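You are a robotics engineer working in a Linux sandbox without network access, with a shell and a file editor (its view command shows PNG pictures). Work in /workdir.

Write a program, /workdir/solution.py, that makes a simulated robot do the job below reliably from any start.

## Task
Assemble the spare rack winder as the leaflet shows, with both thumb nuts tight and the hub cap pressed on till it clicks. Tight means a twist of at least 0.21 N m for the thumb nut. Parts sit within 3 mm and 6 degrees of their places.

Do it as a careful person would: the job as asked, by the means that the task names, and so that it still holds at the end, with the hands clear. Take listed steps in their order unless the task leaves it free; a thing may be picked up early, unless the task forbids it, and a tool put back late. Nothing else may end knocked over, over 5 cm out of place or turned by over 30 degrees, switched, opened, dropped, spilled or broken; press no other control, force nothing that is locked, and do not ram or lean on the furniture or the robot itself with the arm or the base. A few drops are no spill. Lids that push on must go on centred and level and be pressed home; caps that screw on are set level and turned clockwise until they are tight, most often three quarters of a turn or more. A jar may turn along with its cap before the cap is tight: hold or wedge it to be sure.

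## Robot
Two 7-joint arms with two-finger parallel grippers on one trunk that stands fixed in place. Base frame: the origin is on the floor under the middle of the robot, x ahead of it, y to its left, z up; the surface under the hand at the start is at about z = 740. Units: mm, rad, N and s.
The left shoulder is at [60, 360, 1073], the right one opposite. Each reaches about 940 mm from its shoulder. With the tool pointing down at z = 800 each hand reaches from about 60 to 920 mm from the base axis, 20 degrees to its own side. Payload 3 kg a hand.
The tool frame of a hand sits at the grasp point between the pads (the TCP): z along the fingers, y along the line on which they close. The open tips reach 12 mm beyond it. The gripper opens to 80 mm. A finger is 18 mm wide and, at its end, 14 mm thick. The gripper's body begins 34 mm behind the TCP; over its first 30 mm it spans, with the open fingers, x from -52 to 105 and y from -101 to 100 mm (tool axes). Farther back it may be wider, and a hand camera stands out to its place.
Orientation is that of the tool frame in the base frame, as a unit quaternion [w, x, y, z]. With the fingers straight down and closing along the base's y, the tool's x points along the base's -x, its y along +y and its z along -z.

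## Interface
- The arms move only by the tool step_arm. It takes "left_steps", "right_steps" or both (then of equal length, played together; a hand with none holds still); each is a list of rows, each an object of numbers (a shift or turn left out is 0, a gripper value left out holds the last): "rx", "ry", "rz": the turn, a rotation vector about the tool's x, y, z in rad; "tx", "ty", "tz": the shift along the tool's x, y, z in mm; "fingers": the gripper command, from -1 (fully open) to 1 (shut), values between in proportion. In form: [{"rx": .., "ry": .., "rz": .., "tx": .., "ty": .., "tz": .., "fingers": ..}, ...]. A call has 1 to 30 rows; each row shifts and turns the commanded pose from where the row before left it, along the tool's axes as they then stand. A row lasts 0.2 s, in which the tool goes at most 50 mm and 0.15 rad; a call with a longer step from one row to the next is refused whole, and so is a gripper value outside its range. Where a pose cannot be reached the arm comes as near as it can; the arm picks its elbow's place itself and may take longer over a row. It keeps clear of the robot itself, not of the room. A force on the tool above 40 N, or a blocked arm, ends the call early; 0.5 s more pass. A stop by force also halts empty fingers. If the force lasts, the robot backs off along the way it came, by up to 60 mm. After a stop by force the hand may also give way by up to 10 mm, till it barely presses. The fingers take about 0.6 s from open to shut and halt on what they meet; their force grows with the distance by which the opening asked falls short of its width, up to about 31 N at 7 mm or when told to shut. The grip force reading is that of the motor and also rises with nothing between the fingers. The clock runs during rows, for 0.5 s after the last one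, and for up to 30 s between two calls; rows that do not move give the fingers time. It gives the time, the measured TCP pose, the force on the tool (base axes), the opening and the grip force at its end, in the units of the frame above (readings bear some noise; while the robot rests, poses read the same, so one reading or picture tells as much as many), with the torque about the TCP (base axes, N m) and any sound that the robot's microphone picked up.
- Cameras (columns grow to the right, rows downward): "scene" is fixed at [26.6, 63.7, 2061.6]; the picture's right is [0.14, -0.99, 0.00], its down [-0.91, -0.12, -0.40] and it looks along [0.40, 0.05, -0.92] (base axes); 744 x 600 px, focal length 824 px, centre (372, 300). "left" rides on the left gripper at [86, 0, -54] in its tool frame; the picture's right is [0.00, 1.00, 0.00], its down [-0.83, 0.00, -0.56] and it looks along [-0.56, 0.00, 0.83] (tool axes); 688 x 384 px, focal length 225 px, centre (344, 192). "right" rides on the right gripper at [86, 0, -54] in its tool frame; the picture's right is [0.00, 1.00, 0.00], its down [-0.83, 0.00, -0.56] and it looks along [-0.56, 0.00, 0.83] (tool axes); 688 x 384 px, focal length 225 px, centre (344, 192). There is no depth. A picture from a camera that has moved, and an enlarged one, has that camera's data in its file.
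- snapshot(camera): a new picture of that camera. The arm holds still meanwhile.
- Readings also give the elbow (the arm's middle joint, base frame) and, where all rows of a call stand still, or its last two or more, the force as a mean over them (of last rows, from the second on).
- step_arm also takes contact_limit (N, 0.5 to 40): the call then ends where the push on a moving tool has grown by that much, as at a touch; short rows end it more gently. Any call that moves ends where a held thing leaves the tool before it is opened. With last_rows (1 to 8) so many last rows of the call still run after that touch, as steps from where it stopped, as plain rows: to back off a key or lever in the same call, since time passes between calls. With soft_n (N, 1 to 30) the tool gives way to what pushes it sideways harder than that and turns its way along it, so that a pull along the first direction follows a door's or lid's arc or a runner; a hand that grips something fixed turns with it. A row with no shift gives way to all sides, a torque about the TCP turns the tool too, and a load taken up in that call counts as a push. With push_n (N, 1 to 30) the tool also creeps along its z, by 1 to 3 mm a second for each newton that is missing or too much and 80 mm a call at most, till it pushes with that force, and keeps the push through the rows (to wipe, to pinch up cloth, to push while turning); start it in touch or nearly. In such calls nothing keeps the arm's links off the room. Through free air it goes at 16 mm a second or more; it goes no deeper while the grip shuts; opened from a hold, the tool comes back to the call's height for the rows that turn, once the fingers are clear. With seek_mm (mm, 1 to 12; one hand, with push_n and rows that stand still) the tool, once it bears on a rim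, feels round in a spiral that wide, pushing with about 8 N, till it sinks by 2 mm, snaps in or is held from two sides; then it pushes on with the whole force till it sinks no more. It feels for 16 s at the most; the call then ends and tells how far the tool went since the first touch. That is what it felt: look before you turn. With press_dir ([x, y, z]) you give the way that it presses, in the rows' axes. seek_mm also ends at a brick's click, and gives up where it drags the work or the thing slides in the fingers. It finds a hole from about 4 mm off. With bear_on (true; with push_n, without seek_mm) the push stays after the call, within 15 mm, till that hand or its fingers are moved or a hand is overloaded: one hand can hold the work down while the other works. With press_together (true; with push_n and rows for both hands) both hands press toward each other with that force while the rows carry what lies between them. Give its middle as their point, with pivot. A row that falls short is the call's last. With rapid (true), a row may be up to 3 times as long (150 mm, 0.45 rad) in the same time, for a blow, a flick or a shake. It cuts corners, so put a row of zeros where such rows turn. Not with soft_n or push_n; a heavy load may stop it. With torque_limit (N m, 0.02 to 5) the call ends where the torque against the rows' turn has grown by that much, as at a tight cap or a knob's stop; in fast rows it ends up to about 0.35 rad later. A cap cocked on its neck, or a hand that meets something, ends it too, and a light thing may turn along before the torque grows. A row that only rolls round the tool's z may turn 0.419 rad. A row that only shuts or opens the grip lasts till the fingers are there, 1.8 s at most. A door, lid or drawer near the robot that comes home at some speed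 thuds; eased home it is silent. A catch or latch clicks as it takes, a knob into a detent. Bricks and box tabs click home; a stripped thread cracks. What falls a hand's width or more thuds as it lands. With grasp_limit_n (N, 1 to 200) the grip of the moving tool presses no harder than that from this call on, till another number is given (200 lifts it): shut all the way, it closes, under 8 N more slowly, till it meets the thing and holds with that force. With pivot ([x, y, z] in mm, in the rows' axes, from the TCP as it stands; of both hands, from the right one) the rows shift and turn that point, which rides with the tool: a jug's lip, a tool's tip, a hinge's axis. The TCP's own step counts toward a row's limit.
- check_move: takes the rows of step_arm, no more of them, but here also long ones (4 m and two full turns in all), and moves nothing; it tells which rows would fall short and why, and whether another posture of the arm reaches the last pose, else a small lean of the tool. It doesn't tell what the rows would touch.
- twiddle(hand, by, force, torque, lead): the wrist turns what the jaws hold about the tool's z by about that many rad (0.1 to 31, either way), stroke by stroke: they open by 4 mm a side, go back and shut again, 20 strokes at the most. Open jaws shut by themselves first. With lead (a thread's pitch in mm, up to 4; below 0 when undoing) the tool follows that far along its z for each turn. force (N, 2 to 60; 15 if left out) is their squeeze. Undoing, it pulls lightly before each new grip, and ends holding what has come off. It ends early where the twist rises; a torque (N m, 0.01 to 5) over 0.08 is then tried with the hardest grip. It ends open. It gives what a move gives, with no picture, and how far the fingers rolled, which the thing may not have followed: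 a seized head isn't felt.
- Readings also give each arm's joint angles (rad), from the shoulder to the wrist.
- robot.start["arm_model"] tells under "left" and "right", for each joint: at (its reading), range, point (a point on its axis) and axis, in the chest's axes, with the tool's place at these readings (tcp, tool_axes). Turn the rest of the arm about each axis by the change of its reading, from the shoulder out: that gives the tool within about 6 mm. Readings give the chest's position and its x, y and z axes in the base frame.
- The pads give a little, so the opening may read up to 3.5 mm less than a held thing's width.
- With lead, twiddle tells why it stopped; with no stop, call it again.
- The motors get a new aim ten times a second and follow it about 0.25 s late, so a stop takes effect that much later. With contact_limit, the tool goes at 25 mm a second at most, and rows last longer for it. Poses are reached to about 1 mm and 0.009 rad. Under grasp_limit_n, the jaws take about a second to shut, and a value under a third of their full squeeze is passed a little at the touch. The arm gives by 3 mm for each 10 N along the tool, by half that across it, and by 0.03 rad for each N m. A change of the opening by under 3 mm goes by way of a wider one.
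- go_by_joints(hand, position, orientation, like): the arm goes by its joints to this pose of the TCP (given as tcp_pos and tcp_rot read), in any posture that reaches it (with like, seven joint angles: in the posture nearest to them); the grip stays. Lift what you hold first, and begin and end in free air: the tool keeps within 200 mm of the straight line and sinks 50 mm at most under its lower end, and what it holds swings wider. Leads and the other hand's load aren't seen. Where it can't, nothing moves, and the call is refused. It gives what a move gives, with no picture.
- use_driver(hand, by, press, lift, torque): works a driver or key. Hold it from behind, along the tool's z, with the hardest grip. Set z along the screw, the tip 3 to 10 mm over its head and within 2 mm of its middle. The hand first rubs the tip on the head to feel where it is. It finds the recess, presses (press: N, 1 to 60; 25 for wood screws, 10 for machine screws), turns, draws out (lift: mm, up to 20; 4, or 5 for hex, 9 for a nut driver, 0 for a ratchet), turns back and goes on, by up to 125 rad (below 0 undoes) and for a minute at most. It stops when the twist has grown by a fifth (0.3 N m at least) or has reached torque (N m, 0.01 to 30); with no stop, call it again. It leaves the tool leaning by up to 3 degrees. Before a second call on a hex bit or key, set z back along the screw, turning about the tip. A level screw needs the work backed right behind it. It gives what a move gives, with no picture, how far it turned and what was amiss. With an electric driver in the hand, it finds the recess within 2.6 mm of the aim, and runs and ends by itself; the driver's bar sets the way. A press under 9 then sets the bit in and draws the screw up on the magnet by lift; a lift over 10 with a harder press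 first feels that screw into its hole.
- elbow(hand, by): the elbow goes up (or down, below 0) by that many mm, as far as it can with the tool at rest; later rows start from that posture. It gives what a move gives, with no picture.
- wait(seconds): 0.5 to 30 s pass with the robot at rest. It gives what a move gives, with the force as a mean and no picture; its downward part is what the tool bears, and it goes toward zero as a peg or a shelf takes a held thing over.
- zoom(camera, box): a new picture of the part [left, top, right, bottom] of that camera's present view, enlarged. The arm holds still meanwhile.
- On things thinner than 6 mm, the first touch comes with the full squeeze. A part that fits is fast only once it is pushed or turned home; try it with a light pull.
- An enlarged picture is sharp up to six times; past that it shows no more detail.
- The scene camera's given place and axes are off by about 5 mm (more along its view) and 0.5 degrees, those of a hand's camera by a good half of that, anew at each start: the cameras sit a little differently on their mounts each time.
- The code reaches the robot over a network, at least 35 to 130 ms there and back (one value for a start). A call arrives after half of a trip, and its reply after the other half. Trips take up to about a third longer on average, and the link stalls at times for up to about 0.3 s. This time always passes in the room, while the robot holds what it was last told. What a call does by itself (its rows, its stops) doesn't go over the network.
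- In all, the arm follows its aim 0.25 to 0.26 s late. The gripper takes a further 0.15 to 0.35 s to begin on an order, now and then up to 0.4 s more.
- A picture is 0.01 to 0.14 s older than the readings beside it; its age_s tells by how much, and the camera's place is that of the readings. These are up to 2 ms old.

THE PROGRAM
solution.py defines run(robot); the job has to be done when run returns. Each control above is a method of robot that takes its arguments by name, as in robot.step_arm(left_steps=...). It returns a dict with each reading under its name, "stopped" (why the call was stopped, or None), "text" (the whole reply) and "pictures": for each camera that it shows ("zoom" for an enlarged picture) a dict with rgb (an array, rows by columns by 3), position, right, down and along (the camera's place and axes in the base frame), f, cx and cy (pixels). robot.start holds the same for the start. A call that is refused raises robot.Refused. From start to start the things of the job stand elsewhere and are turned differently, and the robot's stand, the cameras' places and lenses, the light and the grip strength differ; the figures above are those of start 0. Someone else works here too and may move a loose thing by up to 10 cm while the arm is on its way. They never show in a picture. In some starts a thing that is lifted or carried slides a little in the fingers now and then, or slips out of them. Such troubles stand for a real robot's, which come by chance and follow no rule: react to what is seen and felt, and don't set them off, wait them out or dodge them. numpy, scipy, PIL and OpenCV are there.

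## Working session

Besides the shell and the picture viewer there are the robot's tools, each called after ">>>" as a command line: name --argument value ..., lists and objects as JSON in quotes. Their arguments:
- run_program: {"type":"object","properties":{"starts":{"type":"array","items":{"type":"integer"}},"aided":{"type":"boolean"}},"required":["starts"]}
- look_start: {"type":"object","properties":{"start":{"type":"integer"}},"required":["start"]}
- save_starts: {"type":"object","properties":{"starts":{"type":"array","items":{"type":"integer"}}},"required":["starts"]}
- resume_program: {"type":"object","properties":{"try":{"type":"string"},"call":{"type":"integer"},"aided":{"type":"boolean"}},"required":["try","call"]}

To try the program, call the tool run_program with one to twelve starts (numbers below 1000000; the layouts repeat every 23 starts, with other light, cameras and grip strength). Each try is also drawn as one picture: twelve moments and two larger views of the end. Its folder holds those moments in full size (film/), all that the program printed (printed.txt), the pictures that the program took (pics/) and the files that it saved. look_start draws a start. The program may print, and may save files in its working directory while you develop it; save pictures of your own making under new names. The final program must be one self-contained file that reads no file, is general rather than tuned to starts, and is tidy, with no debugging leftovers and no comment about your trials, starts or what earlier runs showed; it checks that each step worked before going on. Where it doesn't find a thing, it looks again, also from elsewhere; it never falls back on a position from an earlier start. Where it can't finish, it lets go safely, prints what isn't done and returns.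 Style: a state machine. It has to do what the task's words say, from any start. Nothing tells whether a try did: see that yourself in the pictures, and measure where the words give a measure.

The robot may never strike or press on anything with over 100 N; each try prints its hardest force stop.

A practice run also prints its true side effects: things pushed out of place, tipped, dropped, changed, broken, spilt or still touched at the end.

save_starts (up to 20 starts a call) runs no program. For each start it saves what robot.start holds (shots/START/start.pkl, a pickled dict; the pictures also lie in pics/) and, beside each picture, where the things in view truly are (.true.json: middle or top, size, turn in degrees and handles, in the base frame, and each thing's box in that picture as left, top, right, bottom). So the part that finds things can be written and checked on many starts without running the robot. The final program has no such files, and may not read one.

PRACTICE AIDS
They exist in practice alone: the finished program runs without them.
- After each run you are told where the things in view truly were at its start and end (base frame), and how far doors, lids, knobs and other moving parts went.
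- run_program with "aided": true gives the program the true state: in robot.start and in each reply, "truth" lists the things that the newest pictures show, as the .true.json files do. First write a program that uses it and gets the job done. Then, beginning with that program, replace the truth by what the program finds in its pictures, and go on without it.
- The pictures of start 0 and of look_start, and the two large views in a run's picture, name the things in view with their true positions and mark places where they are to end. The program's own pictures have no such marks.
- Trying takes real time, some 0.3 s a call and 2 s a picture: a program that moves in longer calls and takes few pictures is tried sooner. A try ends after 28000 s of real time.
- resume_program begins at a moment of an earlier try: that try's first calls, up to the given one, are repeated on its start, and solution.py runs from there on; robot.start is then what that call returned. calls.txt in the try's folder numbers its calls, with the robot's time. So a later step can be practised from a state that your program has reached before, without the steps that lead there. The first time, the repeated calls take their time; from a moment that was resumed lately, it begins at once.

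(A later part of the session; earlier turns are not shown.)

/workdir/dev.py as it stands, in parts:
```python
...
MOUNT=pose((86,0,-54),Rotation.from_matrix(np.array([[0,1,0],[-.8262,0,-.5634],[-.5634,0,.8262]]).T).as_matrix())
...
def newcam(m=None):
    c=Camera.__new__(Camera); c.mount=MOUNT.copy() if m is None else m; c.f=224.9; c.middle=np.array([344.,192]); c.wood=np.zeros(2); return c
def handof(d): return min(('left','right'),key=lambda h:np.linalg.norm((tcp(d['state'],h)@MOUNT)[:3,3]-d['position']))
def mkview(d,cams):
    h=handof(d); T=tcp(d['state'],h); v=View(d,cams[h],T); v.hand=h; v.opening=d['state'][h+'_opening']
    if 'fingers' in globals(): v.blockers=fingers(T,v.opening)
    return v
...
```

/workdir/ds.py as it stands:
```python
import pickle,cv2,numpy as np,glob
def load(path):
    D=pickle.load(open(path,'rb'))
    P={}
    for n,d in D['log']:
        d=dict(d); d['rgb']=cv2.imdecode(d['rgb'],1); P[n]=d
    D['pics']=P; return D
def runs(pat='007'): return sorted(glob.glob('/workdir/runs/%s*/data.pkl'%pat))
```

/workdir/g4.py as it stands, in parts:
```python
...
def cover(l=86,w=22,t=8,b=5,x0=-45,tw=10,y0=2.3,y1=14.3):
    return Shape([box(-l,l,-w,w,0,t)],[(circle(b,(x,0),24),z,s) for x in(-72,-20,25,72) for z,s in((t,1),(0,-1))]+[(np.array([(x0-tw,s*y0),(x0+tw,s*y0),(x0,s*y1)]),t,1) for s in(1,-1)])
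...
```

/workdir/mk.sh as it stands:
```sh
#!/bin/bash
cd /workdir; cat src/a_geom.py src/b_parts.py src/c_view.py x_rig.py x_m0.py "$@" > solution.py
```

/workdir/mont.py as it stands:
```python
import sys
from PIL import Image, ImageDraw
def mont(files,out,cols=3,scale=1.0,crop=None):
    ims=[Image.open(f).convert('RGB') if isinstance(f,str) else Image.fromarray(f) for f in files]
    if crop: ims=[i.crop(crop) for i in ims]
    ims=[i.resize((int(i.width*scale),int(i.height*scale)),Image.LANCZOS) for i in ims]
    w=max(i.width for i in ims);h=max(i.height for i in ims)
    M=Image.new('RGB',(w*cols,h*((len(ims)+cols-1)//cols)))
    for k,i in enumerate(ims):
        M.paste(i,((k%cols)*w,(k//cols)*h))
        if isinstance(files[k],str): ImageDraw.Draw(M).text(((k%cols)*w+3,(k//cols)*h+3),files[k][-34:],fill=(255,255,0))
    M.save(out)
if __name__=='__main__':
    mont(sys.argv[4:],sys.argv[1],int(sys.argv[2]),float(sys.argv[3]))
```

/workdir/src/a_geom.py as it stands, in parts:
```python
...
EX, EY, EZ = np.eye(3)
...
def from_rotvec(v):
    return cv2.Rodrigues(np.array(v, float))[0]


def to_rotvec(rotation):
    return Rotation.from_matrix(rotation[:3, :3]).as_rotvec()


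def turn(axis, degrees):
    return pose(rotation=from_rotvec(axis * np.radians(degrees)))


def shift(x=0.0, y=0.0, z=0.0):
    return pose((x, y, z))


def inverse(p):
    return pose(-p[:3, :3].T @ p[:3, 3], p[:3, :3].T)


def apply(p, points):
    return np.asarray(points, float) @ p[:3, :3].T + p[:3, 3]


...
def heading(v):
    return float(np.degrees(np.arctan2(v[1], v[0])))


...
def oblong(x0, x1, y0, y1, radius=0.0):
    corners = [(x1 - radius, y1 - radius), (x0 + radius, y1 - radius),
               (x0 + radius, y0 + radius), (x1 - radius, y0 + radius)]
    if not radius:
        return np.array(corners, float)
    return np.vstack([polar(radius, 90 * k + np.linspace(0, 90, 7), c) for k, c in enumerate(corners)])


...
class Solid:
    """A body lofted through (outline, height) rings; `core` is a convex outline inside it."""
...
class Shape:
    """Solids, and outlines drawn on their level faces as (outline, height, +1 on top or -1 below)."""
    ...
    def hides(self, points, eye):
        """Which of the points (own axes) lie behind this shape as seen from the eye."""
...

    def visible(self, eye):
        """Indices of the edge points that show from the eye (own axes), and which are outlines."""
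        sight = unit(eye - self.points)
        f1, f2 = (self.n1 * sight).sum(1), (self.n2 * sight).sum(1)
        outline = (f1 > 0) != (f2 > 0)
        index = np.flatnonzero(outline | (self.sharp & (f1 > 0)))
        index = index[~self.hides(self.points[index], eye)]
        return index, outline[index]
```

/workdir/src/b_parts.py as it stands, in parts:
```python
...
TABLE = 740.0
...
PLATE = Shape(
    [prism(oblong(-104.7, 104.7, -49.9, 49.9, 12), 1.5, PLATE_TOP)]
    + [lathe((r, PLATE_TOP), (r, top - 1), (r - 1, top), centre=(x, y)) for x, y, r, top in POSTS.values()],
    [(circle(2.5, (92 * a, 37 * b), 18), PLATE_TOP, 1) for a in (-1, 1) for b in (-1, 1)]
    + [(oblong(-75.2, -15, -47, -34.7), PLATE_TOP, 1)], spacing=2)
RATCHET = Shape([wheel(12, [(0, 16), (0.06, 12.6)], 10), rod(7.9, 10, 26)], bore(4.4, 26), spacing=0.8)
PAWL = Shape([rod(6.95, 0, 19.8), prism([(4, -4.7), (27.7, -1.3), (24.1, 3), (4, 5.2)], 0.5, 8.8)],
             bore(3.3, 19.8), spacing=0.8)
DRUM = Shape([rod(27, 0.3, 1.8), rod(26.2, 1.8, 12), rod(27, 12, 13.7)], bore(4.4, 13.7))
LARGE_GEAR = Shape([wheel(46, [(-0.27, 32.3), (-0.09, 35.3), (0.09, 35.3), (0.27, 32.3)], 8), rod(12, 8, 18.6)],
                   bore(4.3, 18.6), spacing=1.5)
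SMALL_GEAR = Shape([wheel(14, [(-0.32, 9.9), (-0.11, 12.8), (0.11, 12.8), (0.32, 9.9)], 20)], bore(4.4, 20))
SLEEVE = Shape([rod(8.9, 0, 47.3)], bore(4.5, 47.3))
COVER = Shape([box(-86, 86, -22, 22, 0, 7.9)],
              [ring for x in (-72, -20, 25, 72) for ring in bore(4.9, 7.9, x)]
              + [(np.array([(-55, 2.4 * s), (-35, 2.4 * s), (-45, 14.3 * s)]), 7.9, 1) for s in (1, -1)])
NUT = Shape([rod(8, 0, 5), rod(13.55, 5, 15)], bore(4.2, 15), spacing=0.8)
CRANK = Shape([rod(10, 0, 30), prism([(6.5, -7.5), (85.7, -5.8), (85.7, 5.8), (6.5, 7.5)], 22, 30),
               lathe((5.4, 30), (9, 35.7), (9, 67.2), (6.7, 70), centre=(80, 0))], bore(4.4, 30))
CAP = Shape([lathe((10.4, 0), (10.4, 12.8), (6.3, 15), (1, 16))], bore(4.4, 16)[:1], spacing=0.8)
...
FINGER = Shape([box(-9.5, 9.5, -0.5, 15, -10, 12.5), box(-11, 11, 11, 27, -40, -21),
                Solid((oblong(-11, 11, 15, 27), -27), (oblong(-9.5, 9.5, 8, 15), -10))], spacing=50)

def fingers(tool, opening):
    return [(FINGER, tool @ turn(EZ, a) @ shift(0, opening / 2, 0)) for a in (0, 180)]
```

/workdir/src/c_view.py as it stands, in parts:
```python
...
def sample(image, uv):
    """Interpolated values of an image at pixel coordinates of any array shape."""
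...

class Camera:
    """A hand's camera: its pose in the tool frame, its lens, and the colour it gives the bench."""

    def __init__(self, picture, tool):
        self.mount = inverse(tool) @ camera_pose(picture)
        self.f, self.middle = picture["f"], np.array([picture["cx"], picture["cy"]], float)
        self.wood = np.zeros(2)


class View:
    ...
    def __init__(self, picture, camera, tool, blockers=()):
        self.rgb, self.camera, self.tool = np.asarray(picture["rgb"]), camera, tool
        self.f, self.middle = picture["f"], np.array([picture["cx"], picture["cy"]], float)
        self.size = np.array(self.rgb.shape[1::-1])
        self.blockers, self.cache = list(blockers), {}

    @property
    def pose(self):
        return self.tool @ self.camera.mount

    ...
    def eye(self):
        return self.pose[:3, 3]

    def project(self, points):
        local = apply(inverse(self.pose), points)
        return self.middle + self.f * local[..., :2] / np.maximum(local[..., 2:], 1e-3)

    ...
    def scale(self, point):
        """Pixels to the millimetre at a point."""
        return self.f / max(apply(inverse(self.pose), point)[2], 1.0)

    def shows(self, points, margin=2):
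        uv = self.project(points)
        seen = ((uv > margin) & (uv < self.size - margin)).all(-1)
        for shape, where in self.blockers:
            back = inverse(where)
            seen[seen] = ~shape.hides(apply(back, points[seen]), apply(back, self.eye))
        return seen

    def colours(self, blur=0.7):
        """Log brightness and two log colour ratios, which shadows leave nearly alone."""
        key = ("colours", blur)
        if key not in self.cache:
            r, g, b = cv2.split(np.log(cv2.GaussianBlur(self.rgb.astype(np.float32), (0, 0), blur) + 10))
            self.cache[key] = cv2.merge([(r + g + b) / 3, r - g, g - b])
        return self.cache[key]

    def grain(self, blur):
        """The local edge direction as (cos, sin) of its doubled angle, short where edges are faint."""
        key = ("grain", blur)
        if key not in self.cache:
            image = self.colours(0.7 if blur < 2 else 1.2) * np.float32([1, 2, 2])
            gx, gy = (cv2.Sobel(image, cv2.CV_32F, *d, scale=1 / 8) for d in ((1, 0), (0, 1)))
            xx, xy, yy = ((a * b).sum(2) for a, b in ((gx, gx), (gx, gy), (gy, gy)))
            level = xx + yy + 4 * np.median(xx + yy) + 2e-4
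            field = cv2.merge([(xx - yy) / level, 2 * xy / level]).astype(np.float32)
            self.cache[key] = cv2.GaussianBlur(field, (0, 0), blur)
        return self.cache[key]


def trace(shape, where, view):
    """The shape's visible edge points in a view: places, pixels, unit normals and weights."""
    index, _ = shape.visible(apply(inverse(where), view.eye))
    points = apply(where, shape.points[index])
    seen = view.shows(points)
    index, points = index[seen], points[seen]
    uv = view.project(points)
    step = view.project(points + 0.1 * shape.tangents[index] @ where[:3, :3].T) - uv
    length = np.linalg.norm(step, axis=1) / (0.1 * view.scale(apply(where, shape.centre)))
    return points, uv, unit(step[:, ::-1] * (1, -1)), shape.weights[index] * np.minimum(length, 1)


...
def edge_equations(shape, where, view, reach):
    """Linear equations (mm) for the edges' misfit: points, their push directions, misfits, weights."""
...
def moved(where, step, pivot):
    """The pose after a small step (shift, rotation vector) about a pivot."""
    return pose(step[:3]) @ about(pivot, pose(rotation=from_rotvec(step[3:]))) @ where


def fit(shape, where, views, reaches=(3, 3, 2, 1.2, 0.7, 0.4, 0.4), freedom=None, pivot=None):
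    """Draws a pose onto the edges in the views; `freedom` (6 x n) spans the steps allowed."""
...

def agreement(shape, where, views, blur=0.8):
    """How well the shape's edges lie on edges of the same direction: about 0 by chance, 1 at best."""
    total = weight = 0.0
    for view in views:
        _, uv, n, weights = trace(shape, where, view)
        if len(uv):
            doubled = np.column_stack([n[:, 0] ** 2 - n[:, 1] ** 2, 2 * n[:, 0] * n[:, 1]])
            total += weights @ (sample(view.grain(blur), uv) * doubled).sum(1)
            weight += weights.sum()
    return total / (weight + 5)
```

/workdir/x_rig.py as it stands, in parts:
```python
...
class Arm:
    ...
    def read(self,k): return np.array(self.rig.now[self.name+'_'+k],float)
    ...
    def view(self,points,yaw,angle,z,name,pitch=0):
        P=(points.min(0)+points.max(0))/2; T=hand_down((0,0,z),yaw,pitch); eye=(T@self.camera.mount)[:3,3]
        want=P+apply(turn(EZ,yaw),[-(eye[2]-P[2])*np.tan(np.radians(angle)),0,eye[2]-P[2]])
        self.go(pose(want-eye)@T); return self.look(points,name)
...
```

```bash
cd /workdir; export OMP_NUM_THREADS=1; mkdir -p old; cp -r src old/src0; python3 - <<'EOF'
import re
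s=open('src/c_view.py').read()
s=s.replace('''class Camera:
    """A hand's camera: its pose in the tool frame, its lens, and the colour it gives the bench."""
''','''# Materials by their two log colour ratios, less those of the wooden bench.
WOOD, BEIGE, GREEN, GOLD, RED, BLUE, GREY, STEEL, OTHER, DARK, UNSEEN = range(11)
PALETTE = [(WOOD, 0, 0), (WOOD, 0, 0.06), (BEIGE, -0.115, -0.08), (GREEN, -0.46, -0.11), (GREEN, -0.36, -0.13),
           (GOLD, 0.05, 0.45), (GOLD, -0.1, 0.35), (RED, 0.5, -0.15), (BLUE, -0.55, -0.78), (GREY, -0.17, -0.22),
           (GREY, -0.2, -0.3), (STEEL, -0.27, -0.35), (OTHER, -0.48, -0.48)]


class Camera:
    """A hand's camera: its pose in the tool frame, its lens, and the colour it gives the bench."""
''')
s=s.replace("self.wood = np.zeros(2)\n",'''self.wood = None

    def learn_wood(self, views):
        """Takes the commonest warm colour in the views for the bench."""
        pixels = np.vstack([view.colours(1.2)[::4, ::4].reshape(-1, 3) for view in views])
        pixels = pixels[(pixels[:, 1] > 0.06) & (pixels[:, 1] < 0.4) & (pixels[:, 2] > 0.15) & (pixels[:, 2] < 0.5)]
        for _ in range(3):
            pixels = pixels[np.abs(pixels[:, 1:] - np.median(pixels[:, 1:], 0)).max(1) < 0.08]
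        self.wood = np.median(pixels[pixels[:, 0] > np.median(pixels[:, 0])], 0)
''')
s=s.replace('''    def grain(self, blur):''','''    def silhouette(self, things):
        """A mask of the pixels that the (shape, pose) pairs cover."""
        mask = np.zeros(self.rgb.shape[:2], np.uint8)
        for shape, where in things:
            for solid in shape.solids:
                uv = np.clip(self.project(apply(where, solid.corners)), -8000, 8000) - 0.5
                cv2.fillConvexPoly(mask, cv2.convexHull(np.int32(uv * 4)), 1, shift=2)
        return mask

    def materials(self):
        """The material at each pixel."""
        if "materials" not in self.cache:
            light, a, b = cv2.split(self.colours(1.2) - self.camera.wood)
            nearest = np.argmin([2 * (a - pa) ** 2 + (b - pb) ** 2 for _, pa, pb in PALETTE], 0)
            label = np.uint8([entry[0] for entry in PALETTE])[nearest]
            label[np.isin(label, (GREY, STEEL)) & (light < -0.75) | (label == BEIGE) & (light < -1.05)] = DARK
            label[cv2.dilate(self.silhouette(self.blockers), np.ones((9, 9))) > 0] = UNSEEN
            self.cache["materials"] = label
        return self.cache["materials"]

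    def grain(self, blur):''')
open('src/c_view.py','w').write(s)
s=open('src/b_parts.py').read()
s=s.replace('''def fingers(tool, opening):
    return [(FINGER, tool @ turn(EZ, a) @ shift(0, opening / 2, 0)) for a in (0, 180)]''','''PALM = Shape([Solid((oblong(-30, 30, -102, 102), -66), (oblong(-19, 19, -102, 102), -34))], spacing=50)


def hand_parts(tool, opening):
    return [(PALM, tool)] + [(FINGER, tool @ turn(EZ, a) @ shift(0, opening / 2, 0)) for a in (0, 180)]''')
open('src/b_parts.py','w').write(s)
s=open('dev.py').read()
s=s.replace("if 'fingers' in globals(): v.blockers=fingers(T,v.opening)","v.blockers=hand_parts(T,v.opening)").replace("c.wood=np.zeros(2)","c.wood=None")
s+='''
LC=np.array([(150,100,50),(200,200,140),(0,160,0),(255,200,0),(255,0,0),(0,0,255),(255,255,255),(0,220,220),(255,0,255),(0,0,0),(90,90,120)],np.uint8)
def load007(r):
    D=ds.load(r); C={h:newcam() for h in('left','right')}
    V={n:mkview(d,C) for n,d in D['pics'].items()}
    for h in C: C[h].learn_wood([v for n,v in V.items() if n.startswith('sv') and v.hand==h])
    return D,C,V
'''
open('dev.py','w').write(s)
EOF
cat > c2.py <<'EOF'
from dev import *
ims=[]
for i,r in enumerate(ds.runs()):
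    D,C,V=load007(r); print(C['left'].wood,C['right'].wood)
    if i in(0,4,7):
        for n in ('sv0_right','sv3_left'):
            v=V[n]; ims+=[v.rgb,LC[v.materials()]]
mont(ims,'v/m.png',4,0.72)
EOF
python3 c2.py
```

```text
[4.53 0.16 0.32] [4.65 0.17 0.3 ]
[4.83 0.23 0.33] [4.71 0.18 0.3 ]
[4.71 0.17 0.29] [4.77 0.13 0.26]
[4.73 0.11 0.26] [4.5  0.19 0.29]
[4.73 0.2  0.37] [4.78 0.14 0.36]
[4.87 0.12 0.29] [4.91 0.13 0.26]
[4.86 0.12 0.35] [4.92 0.18 0.36]
[4.77 0.13 0.28] [4.78 0.1  0.24]
[4.83 0.19 0.33] [4.82 0.2  0.33]
[4.83 0.11 0.25] [4.7  0.12 0.27]
[4.8  0.18 0.32] [4.76 0.2  0.31]
[4.77 0.13 0.29] [4.68 0.13 0.29]
```

View /workdir/v/m.png

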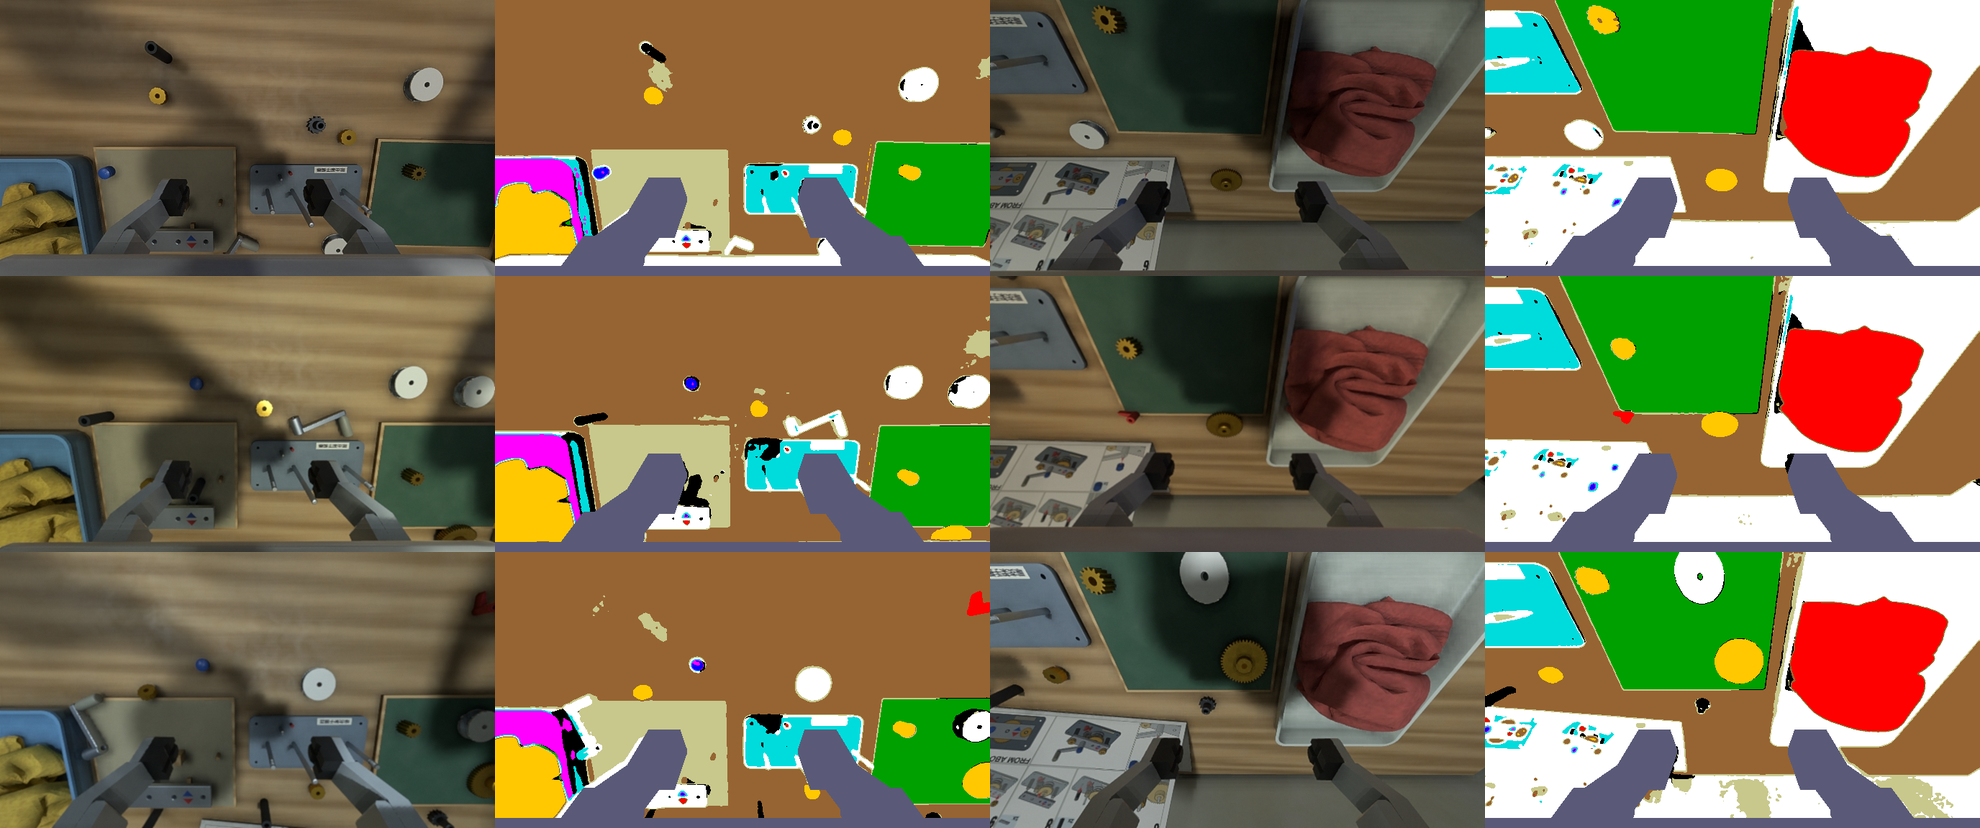

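```bash
cd /workdir; export OMP_NUM_THREADS=1; cat > src/d_find.py <<'EOF'
# --------------------------------------------------------------------------
# Maps of the bench, made from several views
# --------------------------------------------------------------------------

CELL = 2.0
MAP_CORNER, MAP_SIZE = np.array([250.0, -700.0]), (400, 700)
BOARD_TOP = TABLE + 9


def cells(points):
    """Row and column of the map cells under the points."""
    index = ((points[..., :2] - MAP_CORNER) / CELL).astype(int)
    return np.clip(index[..., 0], 0, MAP_SIZE[0] - 1), np.clip(index[..., 1], 0, MAP_SIZE[1] - 1)


def cell_middles(rows, columns):
    return MAP_CORNER + CELL * (np.stack([rows, columns], -1) + 0.5)


def disc(radius):
    reach = int(radius / CELL + 0.5)
    return cv2.getStructuringElement(cv2.MORPH_ELLIPSE, (2 * reach + 1, 2 * reach + 1))


def level_to_picture(view, z):
    """The homography from map (column, row) at a height to a view's pixel indices."""
    x0, y0 = MAP_CORNER + CELL / 2
    level = np.array([[0, CELL, x0], [CELL, 0, y0], [0, 0, z], [0, 0, 1]])
    lens = np.array([[view.f, 0, view.middle[0] - 0.5], [0, view.f, view.middle[1] - 0.5], [0, 0, 1]])
    return lens @ inverse(view.pose)[:3] @ level


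def on_level(view, label, z):
    """A view's labels as they fall on the map at a height."""
    return cv2.warpPerspective(label, level_to_picture(view, z), MAP_SIZE[::-1], borderValue=UNSEEN,
                               flags=cv2.INTER_NEAREST | cv2.WARP_INVERSE_MAP)


class Scan:
    """What views show of the bench. Space is free where one sees the bare bench through it."""

    def __init__(self, views):
        self.views = views
        self.boards = self.find_boards()
        self.floor = np.where(cv2.dilate(self.boards, disc(9)) > 0, BOARD_TOP, TABLE).astype(np.float32)
        inner = cv2.erode(self.boards, disc(6))
        self.labels = []
        for view in views:
            label = view.materials().copy()
            on_board = cv2.warpPerspective(inner, level_to_picture(view, BOARD_TOP), tuple(view.size)) > 0
            label[on_board & (label == WOOD)] = OTHER
            self.labels.append(label)
        self.heights = self.carve()
        self.slices = np.array([self.slice(TABLE + z) for z in (7, 13, 19)])

    def slice(self, z):
        return np.array([on_level(view, label, z) for view, label in zip(self.views, self.labels)])

    def find_boards(self):
        votes = np.array([on_level(view, view.materials(), BOARD_TOP) for view in self.views])
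        boards = np.zeros(MAP_SIZE, np.uint8)
        for material in (BEIGE, GREEN):
            mask = np.uint8((votes == material).sum(0) > 0.6 * (votes != UNSEEN).sum(0))
            outlines = cv2.findContours(cv2.morphologyEx(mask, cv2.MORPH_OPEN, disc(5)),
                                        cv2.RETR_EXTERNAL, cv2.CHAIN_APPROX_SIMPLE)[0]
            outline = max(outlines, key=cv2.contourArea, default=None)
            if outline is not None and cv2.contourArea(outline) * CELL ** 2 > 120 ** 2:
                cv2.fillConvexPoly(boards, np.int32(cv2.boxPoints(cv2.minAreaRect(outline)).round()), 1)
        return boards

    def carve(self):
        heights = np.full(MAP_SIZE, np.nan, np.float32)
        for z in TABLE + np.r_[4:64:6, 64:240:12]:
            labels = self.slice(z)
            free = (labels <= GREEN).any(0) & (z > self.floor)
            heights[free & np.isnan(heights)] = z
        heights[np.isnan(heights)] = z
        bare = heights < self.floor + 6
        return cv2.medianBlur(np.where(bare, self.floor, heights), 3)

    def share(self, materials):
        """Per cell, the share of the views that see one of the materials just above the bench."""
        hits = np.isin(self.slices, materials).sum(1)
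        seen = (self.slices != UNSEEN).sum(1)
        return np.where(seen >= 2, hits / np.maximum(seen, 1), 0).max(0).astype(np.float32)
EOF
cat > c4.py <<'EOF'
from dev import *
ims=[]
for i in sys.argv[1:]:
    D,C,V=load007(ds.runs()[int(i)]); t=time.time()
    S=Scan([v for n,v in V.items() if n.startswith('sv')]); print(time.time()-t)
    im=cv2.applyColorMap(np.uint8(np.clip(np.sqrt((S.heights-740)/240),0,1)*255),cv2.COLORMAP_TURBO)[...,::-1]
    ims.append(im[::-1,::-1])
    a=np.dstack([np.maximum(S.share([GOLD]),S.share([RED])),np.maximum(S.share([GOLD]),S.share([DARK])),S.share([BLUE])]); 
    ims.append(np.uint8(255*a)[::-1,::-1])
    ims.append(np.uint8(255*np.dstack([S.share([GREY,DARK])]*2+[S.share([GREY,DARK,STEEL])]))[::-1,::-1])
mont(ims,'v/m.png',3,0.93)
EOF
python3 c4.py 0 3 4 7
```

```text
1.1140389442443848
1.1576833724975586
1.3374967575073242
1.2335319519042969
```

View /workdir/v/m.png

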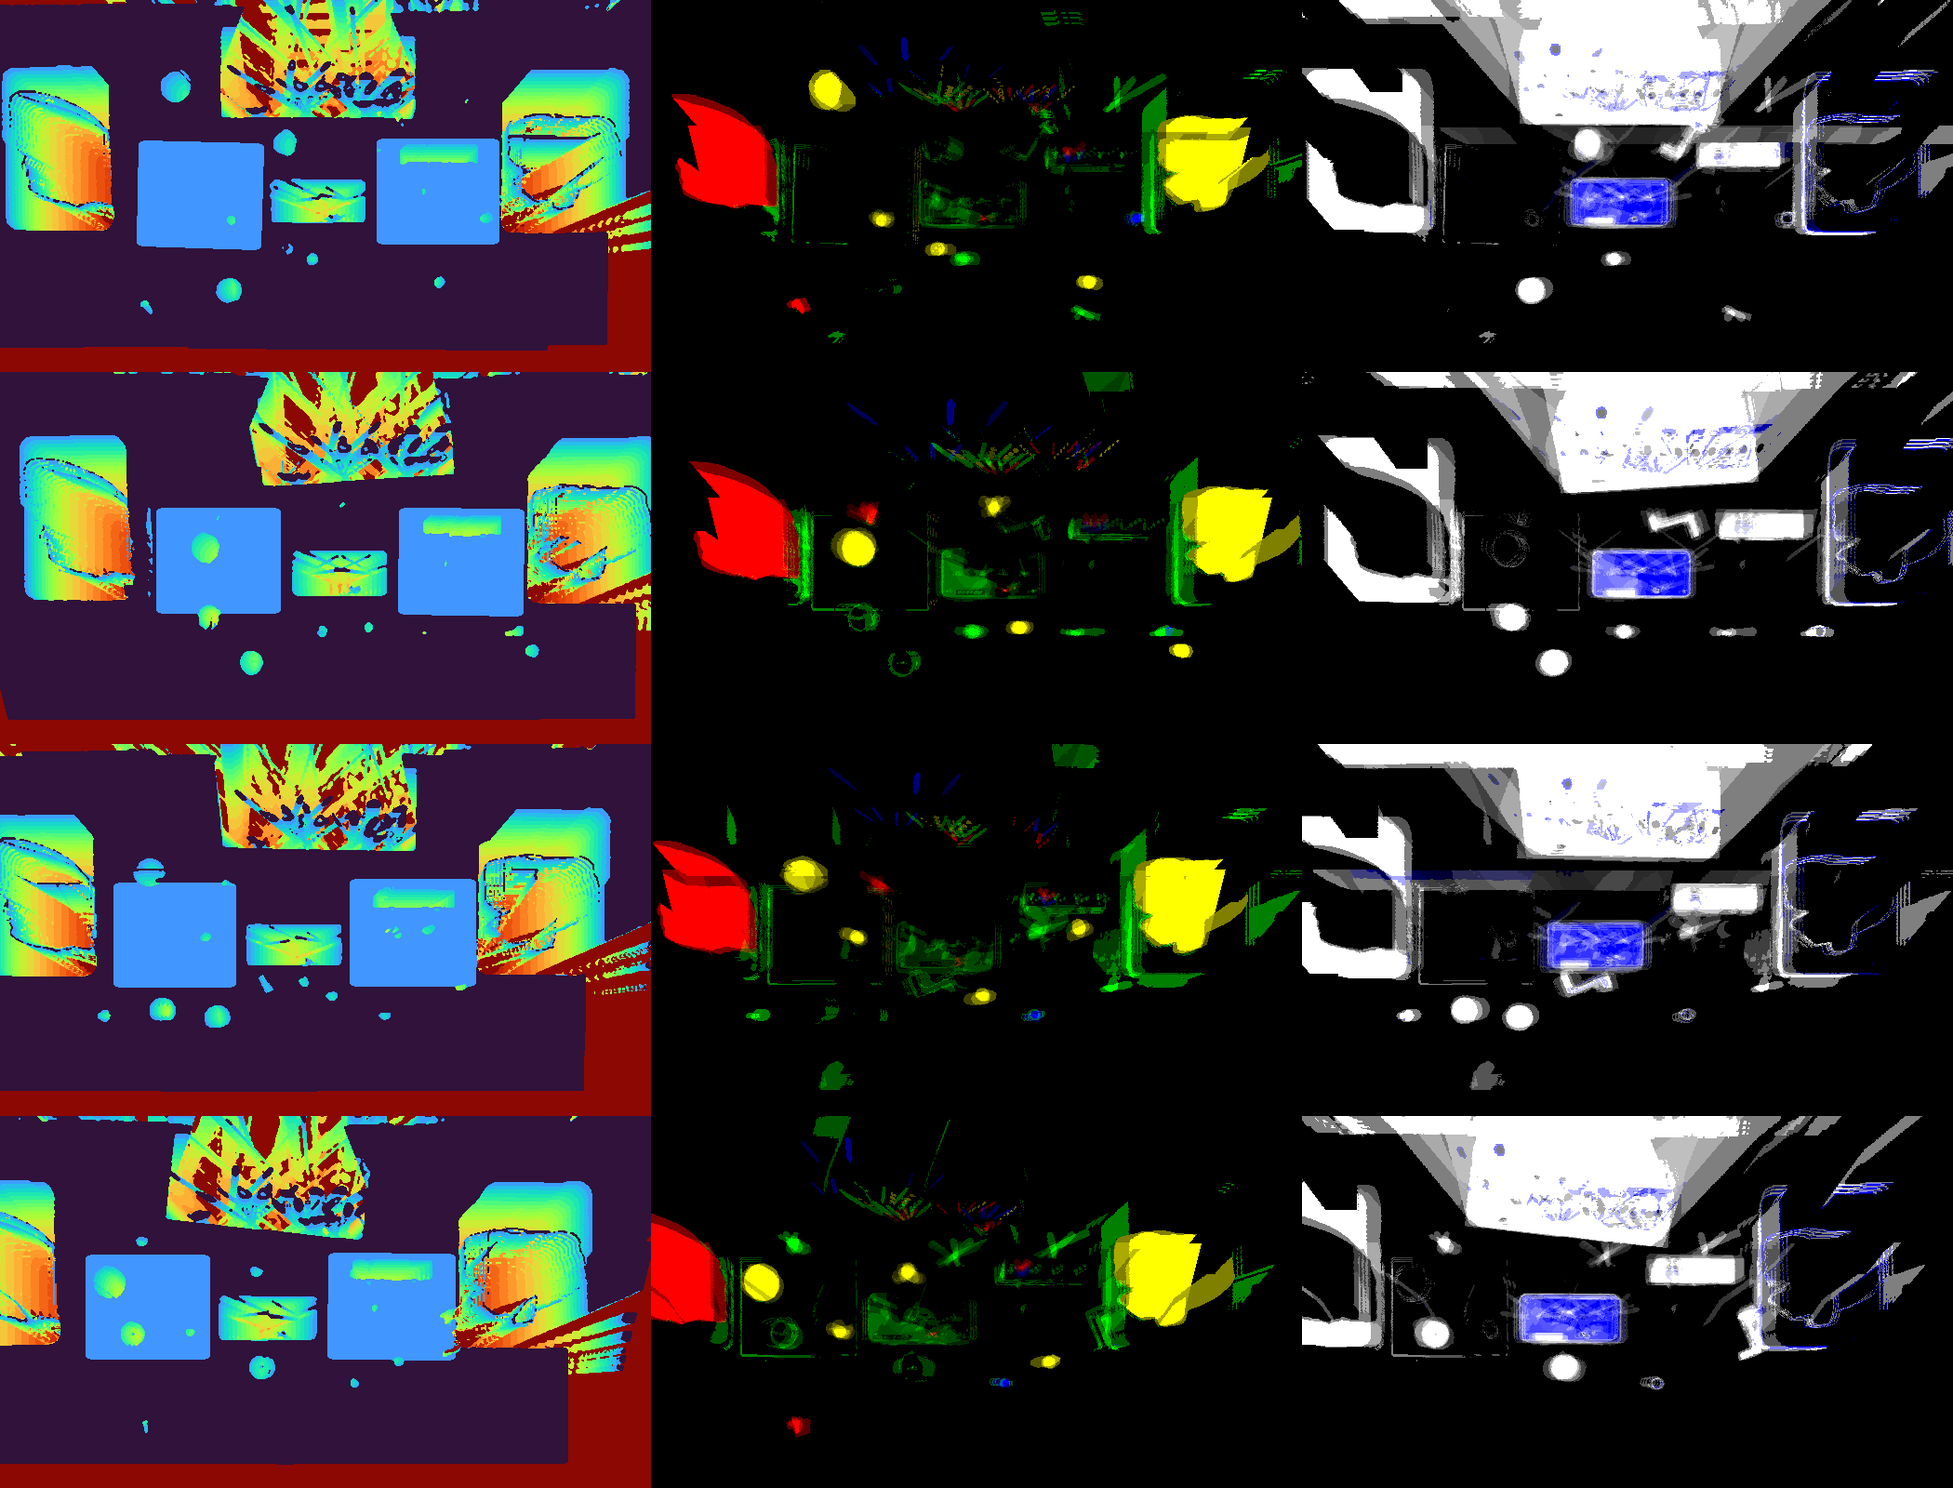

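```bash
cd /workdir; export OMP_NUM_THREADS=1; cat > /tmp/t.py <<'EOF'
import sys; sys.path.insert(0,'/workdir')
from dev import *
D,C,V=load007(ds.runs()[1]); v=V['sv0_right']
for n in 'PLATE RATCHET PAWL DRUM LARGE_GEAR SMALL_GEAR SLEEVE COVER NUT CRANK CAP'.split():
    sh=globals()[n]; W=shift(520,-200,740); t=time.time()
    for i in range(20): r=trace(sh,W,v)
    t1=time.time()
    for i in range(20): idx=sh.visible(apply(inverse(W),v.eye))
    t2=time.time()
    print(n,len(sh.points),len(r[0]),[len(s.planes) for s in sh.solids],'%.2f %.2f ms'%((t1-t)*50,(t2-t1)*50))
EOF
python3 /tmp/t.py
```

```text
PLATE 7400 1380 [30, 74, 74, 74, 74, 74, 74] 16.12 11.66 ms
RATCHET 1536 614 [38, 38] 3.36 1.21 ms
PAWL 1152 257 [38, 6] 1.93 0.56 ms
DRUM 1272 389 [38, 38, 38] 3.65 1.66 ms
LARGE_GEAR 1844 944 [38, 38] 4.94 1.99 ms
SMALL_GEAR 1224 719 [38] 3.31 1.02 ms
SLEEVE 1524 155 [38] 1.52 0.37 ms
COVER 1026 699 [6] 2.74 0.44 ms
NUT 1056 204 [38, 38] 2.24 0.72 ms
CRANK 2685 467 [38, 6, 110] 4.06 2.04 ms
CAP 1284 136 [110] 1.69 0.45 ms
```

```bash
cd /workdir; export OMP_NUM_THREADS=1; python3 - <<'EOF'
s=open('src/a_geom.py').read()
old=s[s.index("    def visible(self, eye):"):]
new='''    def visible(self, eye, most=2000):
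        """Indices of the edge points that show from the eye (own axes), thinned to a number."""
        sight = eye - self.points
        f1, f2 = (np.einsum("ij,ij->i", n, sight) > 0 for n in (self.n1, self.n2))
        index = np.flatnonzero((f1 != f2) | (self.sharp & f1))
        if len(index) > most:
            index = index[np.argsort(index * 0.618034 % 1)[:most]]
        return index[~self.hides(self.points[index], eye)]
'''
s=s.replace(old,new); open('src/a_geom.py','w').write(s)
s=open('src/c_view.py').read()
s=s.replace("def trace(shape, where, view):","def trace(shape, where, view, most=600):").replace("index, _ = shape.visible(apply(inverse(where), view.eye))","index = shape.visible(apply(inverse(where), view.eye), most)")
s=s.replace('''        self.blockers, self.cache = list(blockers), {}
''','''        self.blockers, self.cache = list(blockers), {}
''')
s=s[:s.index("def agreement(")]+'''def doubled(normals):
    x, y = normals.T
    return np.column_stack([x * x - y * y, 2 * x * y])


def agreement(shape, where, views, blur=0.8):
    """How well the shape's edges lie on edges of the same direction: about 0 by chance, 1 at best."""
    total = weight = 0.0
    for view in views:
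        _, uv, normals, weights = trace(shape, where, view)
        if len(uv):
            total += weights @ (sample(view.grain(blur), uv) * doubled(normals)).sum(1)
            weight += weights.sum()
    return total / (weight + 5)


def best_shift(shape, where, views, shifts, blur):
    """The best agreement over some shifts of the pose, and that pose; blur is in mm."""
    centre = apply(where, shape.centre)
    total, weight = np.zeros(len(shifts)), 2.0
    for view in views:
        _, uv, normals, weights = trace(shape, where, view, 110)
        if len(uv):
            offsets = view.project(centre + shifts) - view.project(centre)
            grain = view.grain(2 ** round(np.log2(max(blur * view.scale(centre), 1))))
            found = sample(grain, uv + offsets[:, None]).reshape(len(shifts), -1)
            total += found @ (doubled(normals) * weights[:, None]).ravel()
            weight += weights.sum()
    return total.max() / weight, pose(shifts[total.argmax()]) @ where


def lattice(*axes):
    return np.array(list(itertools.product(*axes)), float)
'''
open('src/c_view.py','w').write(s)
EOF
cat > src/e_kinds.py <<'EOF'
# --------------------------------------------------------------------------
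# Recognition
# --------------------------------------------------------------------------

def resting(tilts, sides=(0,), step=30):
    """Rotations of a part that leans by the tilts toward some sides of its own, at all headings."""
    return [turn(EZ, yaw) @ turn(EY, tilt) @ turn(EZ, -side)
            for tilt in tilts for side in sides for yaw in np.arange(0, 360, step)]


class Kind:
    """A sort of part: its shape and colours, and the ways it may lie, likeliest first.

    `period` is the turn about the bore after which it looks the same; 0 if it is round.
    """

    def __init__(self, name, shape, colours, period, rests=None, reversible=False):
        self.name, self.shape, self.colours, self.period, self.reversible = name, shape, colours, period, reversible
        spins = np.arange(0, period, period / 3) if 0 < period < 360 else [0]
        upright = [turn(EZ, a) for a in spins]
        others = resting((25, 55, 90)) + ([] if reversible else resting((120, 150)) + [turn(EY, 180) @ r for r in upright])
        self.rests = rests or [upright, others]


K_PLATE = Kind("wall plate", PLATE, (STEEL, GREY, DARK), 360, [resting([0], step=6)])
K_COVER = Kind("cover plate", COVER, (GREY, STEEL, DARK), 360, [resting([0], step=6)])
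K_CRANK = Kind("crank handle", CRANK, (GREY, STEEL, DARK), 360, [resting([90], (90, -90), 10), resting([0], step=10)])
K_LARGE = Kind("large gear", LARGE_GEAR, (GOLD,), 360 / 46)
K_DRUM = Kind("wire drum", DRUM, (GREY, STEEL, DARK), 0, reversible=True)
K_RATCHET = Kind("ratchet wheel", RATCHET, (DARK, GREY, STEEL), 30)
K_SLEEVE = Kind("spacer sleeve", SLEEVE, (DARK,), 0, reversible=True)
K_SMALL = Kind("small gear", SMALL_GEAR, (GOLD,), 360 / 14, reversible=True)
K_NUT = Kind("thumb nut", NUT, (GOLD,), 0)
K_PAWL = Kind("pawl", PAWL, (RED,), 360, [resting([0], step=20), resting([90], (80, -80, 180), 20) + resting([180, 150], step=20)])
K_CAP = Kind("hub cap", CAP, (BLUE, OTHER), 0)


def colour_match(kind, where, views):
    """The shares of the kind's colours inside its silhouette and in a band round it."""
    counts = np.zeros((2, 2))
    for view in views:
        label, mask = view.materials(), view.silhouette([(kind.shape, where)])
        x, y, w, h = cv2.boundingRect(mask)
        band = int(np.clip(4 * view.scale(where[:3, 3]), 4, 24))
        crop = np.s_[max(y - band, 0):y + h + band, max(x - band, 0):x + w + band]
        label, mask = label[crop], mask[crop]
        near, far = (cv2.dilate(mask, np.ones((2 * r + 1,) * 2)) for r in (band // 3, band))
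        for row, part in zip(counts, (mask > 0, far > near)):
            row += np.isin(label[part], kind.colours).sum(), (label[part] != UNSEEN).sum()
    return counts[:, 0] / (counts[:, 1] + 20)


def polish(kind, where, views, reaches):
    """Fits a pose closely, with the teeth in step where there are any."""
    if 0 < kind.period < 360:
        where = fit(kind.shape, where, views, reaches[:-3], np.eye(6)[:, :3])
        spins = np.linspace(0, kind.period, 6, endpoint=False)
        where = max((where @ turn(EZ, a) for a in spins), key=lambda w: agreement(kind.shape, w, views))
    return fit(kind.shape, where, views, reaches)


def likeness(kind, where, views):
    inside, around = colour_match(kind, where, views)
    return agreement(kind.shape, where, views), inside, around


def search(kind, rotations, spot, views, span):
    """Poses of the kind near a spot on the bench, best first."""
    across = np.linspace(-span, span, 9)
    shifts = lattice(across, across, (-9, -4.5, 0, 4.5, 9))
    found = []
    for rotation in rotations:
        centre = apply(rotation, kind.shape.centre)
        start = shift(*(spot[:2] - centre[:2]), spot[2] - apply(rotation, kind.shape.corners)[:, 2].min()) @ rotation
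        found.append(best_shift(kind.shape, start, views, shifts[shifts[:, 2] + spot[2] >= TABLE], span / 7))
    return [where for _, where in sorted(found, key=lambda entry: -entry[0])]


def spots(kind, scan, taken, count):
    """Places where the kind's colours gather in a patch of about its size."""
    size = min(kind.shape.radius, 60) * 0.45 / CELL
    share = scan.share(kind.colours) ** 2 * ~taken
    merit = cv2.GaussianBlur(share, (0, 0), size) - cv2.GaussianBlur(share, (0, 0), 2.2 * size)
    rows, columns = np.nonzero((merit == ndimage.maximum_filter(merit, int(3 * size) | 1)) & (merit > 0.04))
    order = np.argsort(-merit[rows, columns])[:count]
    rows, columns = rows[order], columns[order]
    return np.column_stack([cell_middles(rows, columns), scan.floor[rows, columns]]), merit[rows, columns]


def nearest_views(views, point, count):
    seeing = [view for view in views if view.shows(point + lattice((-12, 12), (-12, 12), [10]), 6).sum() >= 3]
    return sorted(seeing, key=lambda view: np.linalg.norm(view.eye - point))[:count]
EOF
cat >> dev.py <<'EOF'
def bundle(items,cams,reaches):
    for reach in reaches:
        n=6*len(items)+6*len(cams); H=np.eye(n)*0.3; g=np.zeros(n)
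        for i,(sh,W,V) in enumerate(items):
            H[6*i+2:6*i+5,6*i+2:6*i+5]+=np.eye(3)*1e4
            for v in V:
                pts,push,mis,w=edge_equations(sh,W,v,reach)
                J=np.zeros((len(pts),n)); o=6*i; J[:,o:o+6]=np.hstack([push,np.cross(pts-W[:3,3],push)/30])
                o=6*len(items)+6*cams.index(v.camera); R=v.pose[:3,:3]
                J[:,o:o+6]=-np.hstack([push@R,np.cross(pts-v.eye,push)@R/200])
                H+=J.T@(J*w[:,None]); g+=J.T@(w*mis)
        x=np.linalg.solve(H,g)
        for i,it in enumerate(items): it[1]=moved(it[1],x[6*i:6*i+6]/[1,1,1,30,30,30],it[1][:3,3])
        for i,c in enumerate(cams):
            o=6*len(items)+6*i; c.mount=c.mount@pose(x[o:o+3],from_rotvec(x[o+3:o+6]/200))
def calibrated(r):
    import os
    D,C,V=load007(r); f=r.replace('data.pkl','mounts.pkl')
    if not os.path.exists(f):
        PX,PY=D['plate']; vs=[v for n,v in V.items() if n.startswith(('sv','plate'))]
        it=[[PLATE,shift(PX,PY,740)@turn(EZ,-90),vs]]
        bundle(it,list(C.values()),(6,6,5,4,3,3,2,2,1.5,1,1,.7,.7))
        print(r,it[0][1][:3,3]-[PX,PY,740],heading(it[0][1][:3,0]),[(c.mount[:3,3],np.degrees(to_rotvec(c.mount@inverse(MOUNT)))) for c in C.values()],agreement(PLATE,it[0][1],vs))
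        pickle.dump({h:C[h].mount for h in C},open(f,'wb'))
    for h,m in pickle.load(open(f,'rb')).items(): C[h].mount=m
    return D,C,V
EOF
python3 - <<'EOF'
s=open('/workdir/src/d_find.py').read()
s=s.replace('''            label[on_board & (label == WOOD)] = OTHER
''','''            bare = np.uint8((label <= GREEN) & ~(on_board & (label == WOOD)))
            _, patch, stats, _ = cv2.connectedComponentsWithStats(cv2.erode(bare, np.ones((5, 5))))
            wide = np.uint8((patch > 0) & (stats[patch, cv2.CC_STAT_AREA] > 500))
            label[(label <= GREEN) & (cv2.dilate(wide, np.ones((3, 3))) == 0)] = EDGE
''')
s=s.replace('''        bare = heights < self.floor + 6
        return cv2.medianBlur(np.where(bare, self.floor, heights), 3)''','''        bare = heights < self.floor + 6
        rows = np.arange(MAP_SIZE[0])[:, None]
        depth = CELL * (rows - np.maximum.accumulate(np.where(bare, rows, -MAP_SIZE[0]), 0))
        leaning = np.minimum(heights, TABLE + 15 + 1.5 * depth)
        heights = np.where(heights > TABLE + 70, leaning, np.where(bare, self.floor, heights))
        return cv2.medianBlur(heights.astype(np.float32), 3)''')
open('/workdir/src/d_find.py','w').write(s)
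s=open('/workdir/src/c_view.py').read()
s=s.replace("OTHER, DARK, UNSEEN = range(11)","OTHER, DARK, UNSEEN, EDGE = range(12)")
open('/workdir/src/c_view.py','w').write(s)
EOF
cat > c5.py <<'EOF'
from dev import *
for r in ds.runs(): calibrated(r)
EOF
python3 c5.py; sed -i 's/load007/calibrated/' c4.py; python3 c4.py 0 3 4 7
```

```text
/workdir/runs/007_start24/data.pkl [-0.23  0.27 -0.01] -90.0980823269094 [(array([ 82.33,   2.61, -54.79]), array([-0.13,  0.41, -0.17])), (array([ 89.08,   1.38, -61.94]), array([ 0.07,  0.01, -0.09]))] 0.7567001586734058
/workdir/runs/007_start25/data.pkl [-0.17  0.5  -0.01] -89.98431356307776 [(array([ 83.54,  -0.14, -53.4 ]), array([0.14, 0.3 , 0.15])), (array([ 85.91,  -5.11, -55.64]), array([ 0.13,  0.31, -0.17]))] 0.77196881842242
/workdir/runs/007_start26/data.pkl [-0.17  0.28 -0.01] -89.93232547078813 [(array([ 84.13,  -2.3 , -52.09]), array([-0.03,  0.21,  0.18])), (array([ 87.48,  -0.49, -55.31]), array([ 0.54,  0.43, -0.01]))] 0.7104737026741871
/workdir/runs/007_start27/data.pkl [ 0.05  0.04 -0.01] -89.94284801082425 [(array([ 83.72,   0.69, -51.43]), array([ 0.06,  0.24, -0.19])), (array([ 81.34,   0.02, -53.13]), array([ 0.12,  0.4 , -0.17]))] 0.7540216769050658
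/workdir/runs/007_start28/data.pkl [-0.08  0.44 -0.01] -90.03136605585944 [(array([ 87.88,   3.01, -61.63]), array([-0.09, -0.07, -0.36])), (array([ 90.2 ,  -1.5 , -59.03]), array([-0.1 ,  0.2 , -0.26]))] 0.7427146712814331
/workdir/runs/007_start29/data.pkl [-0.37  0.05 -0.  ] -89.97568656816814 [(array([ 85.71,   0.91, -54.87]), array([0.1 , 0.06, 0.11])), (array([ 88.17,   2.34, -55.73]), array([0.22, 0.04, 0.13]))] 0.763264871016041
/workdir/runs/007_start30/data.pkl [-0.08 -0.42  0.01] -90.1586144152983 [(array([ 87.75,  -1.84, -53.25]), array([ 0.12, -0.  , -0.09])), (array([ 85.91,   1.81, -53.37]), array([-0.27,  0.17,  0.25]))] 0.754864207478766
/workdir/runs/007_start34/data.pkl [-0.44  0.13 -0.  ] -89.98925860395933 [(array([ 86.25,  -4.87, -52.15]), array([ 0.41, -0.11,  0.07])), (array([ 81.41,   3.1 , -50.7 ]), array([ 0.08, -0.16,  0.22]))] 0.7624610130308763
/workdir/runs/007_start35/data.pkl [-0.24  0.28 -0.01] -90.06908680189439 [(array([ 85.57,  -1.17, -58.03]), array([ 0.09, -0.02,  0.21])), (array([ 85.08,  -0.28, -55.  ]), array([ 0.03, -0.01,  0.28]))] 0.7679685655328337
/workdir/runs/007_start42/data.pkl [-0.02  0.6  -0.  ] -90.00413994514005 [(array([ 90.64,   1.73, -58.64]), array([0.14, 0.03, 0.06])), (array([ 87.93,   3.27, -56.29]), array([ 0.5 , -0.09,  0.18]))] 0.7636533512062771
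/workdir/runs/007_start44/data.pkl [ 0.    0.81 -0.  ] -89.9778658598607 [(array([ 84.07,  -1.8 , -53.6 ]), array([-0.19,  0.06,  0.06])), (array([ 85.02,  -0.62, -53.22]), array([ 0.1 , -0.08, -0.28]))] 0.7718074734645134
/workdir/runs/007_start45/data.pkl [-0.53  0.71  0.01] -90.0118037603824 [(array([ 86.94,  -2.74, -54.01]), array([ 0.04,  0.02, -0.31])), (array([ 88.35,   3.72, -49.29]), array([-0.35,  0.26, -0.42]))] 0.7235740610300471
1.0093016624450684
1.1095402240753174
0.8704204559326172
1.1090848445892334
```

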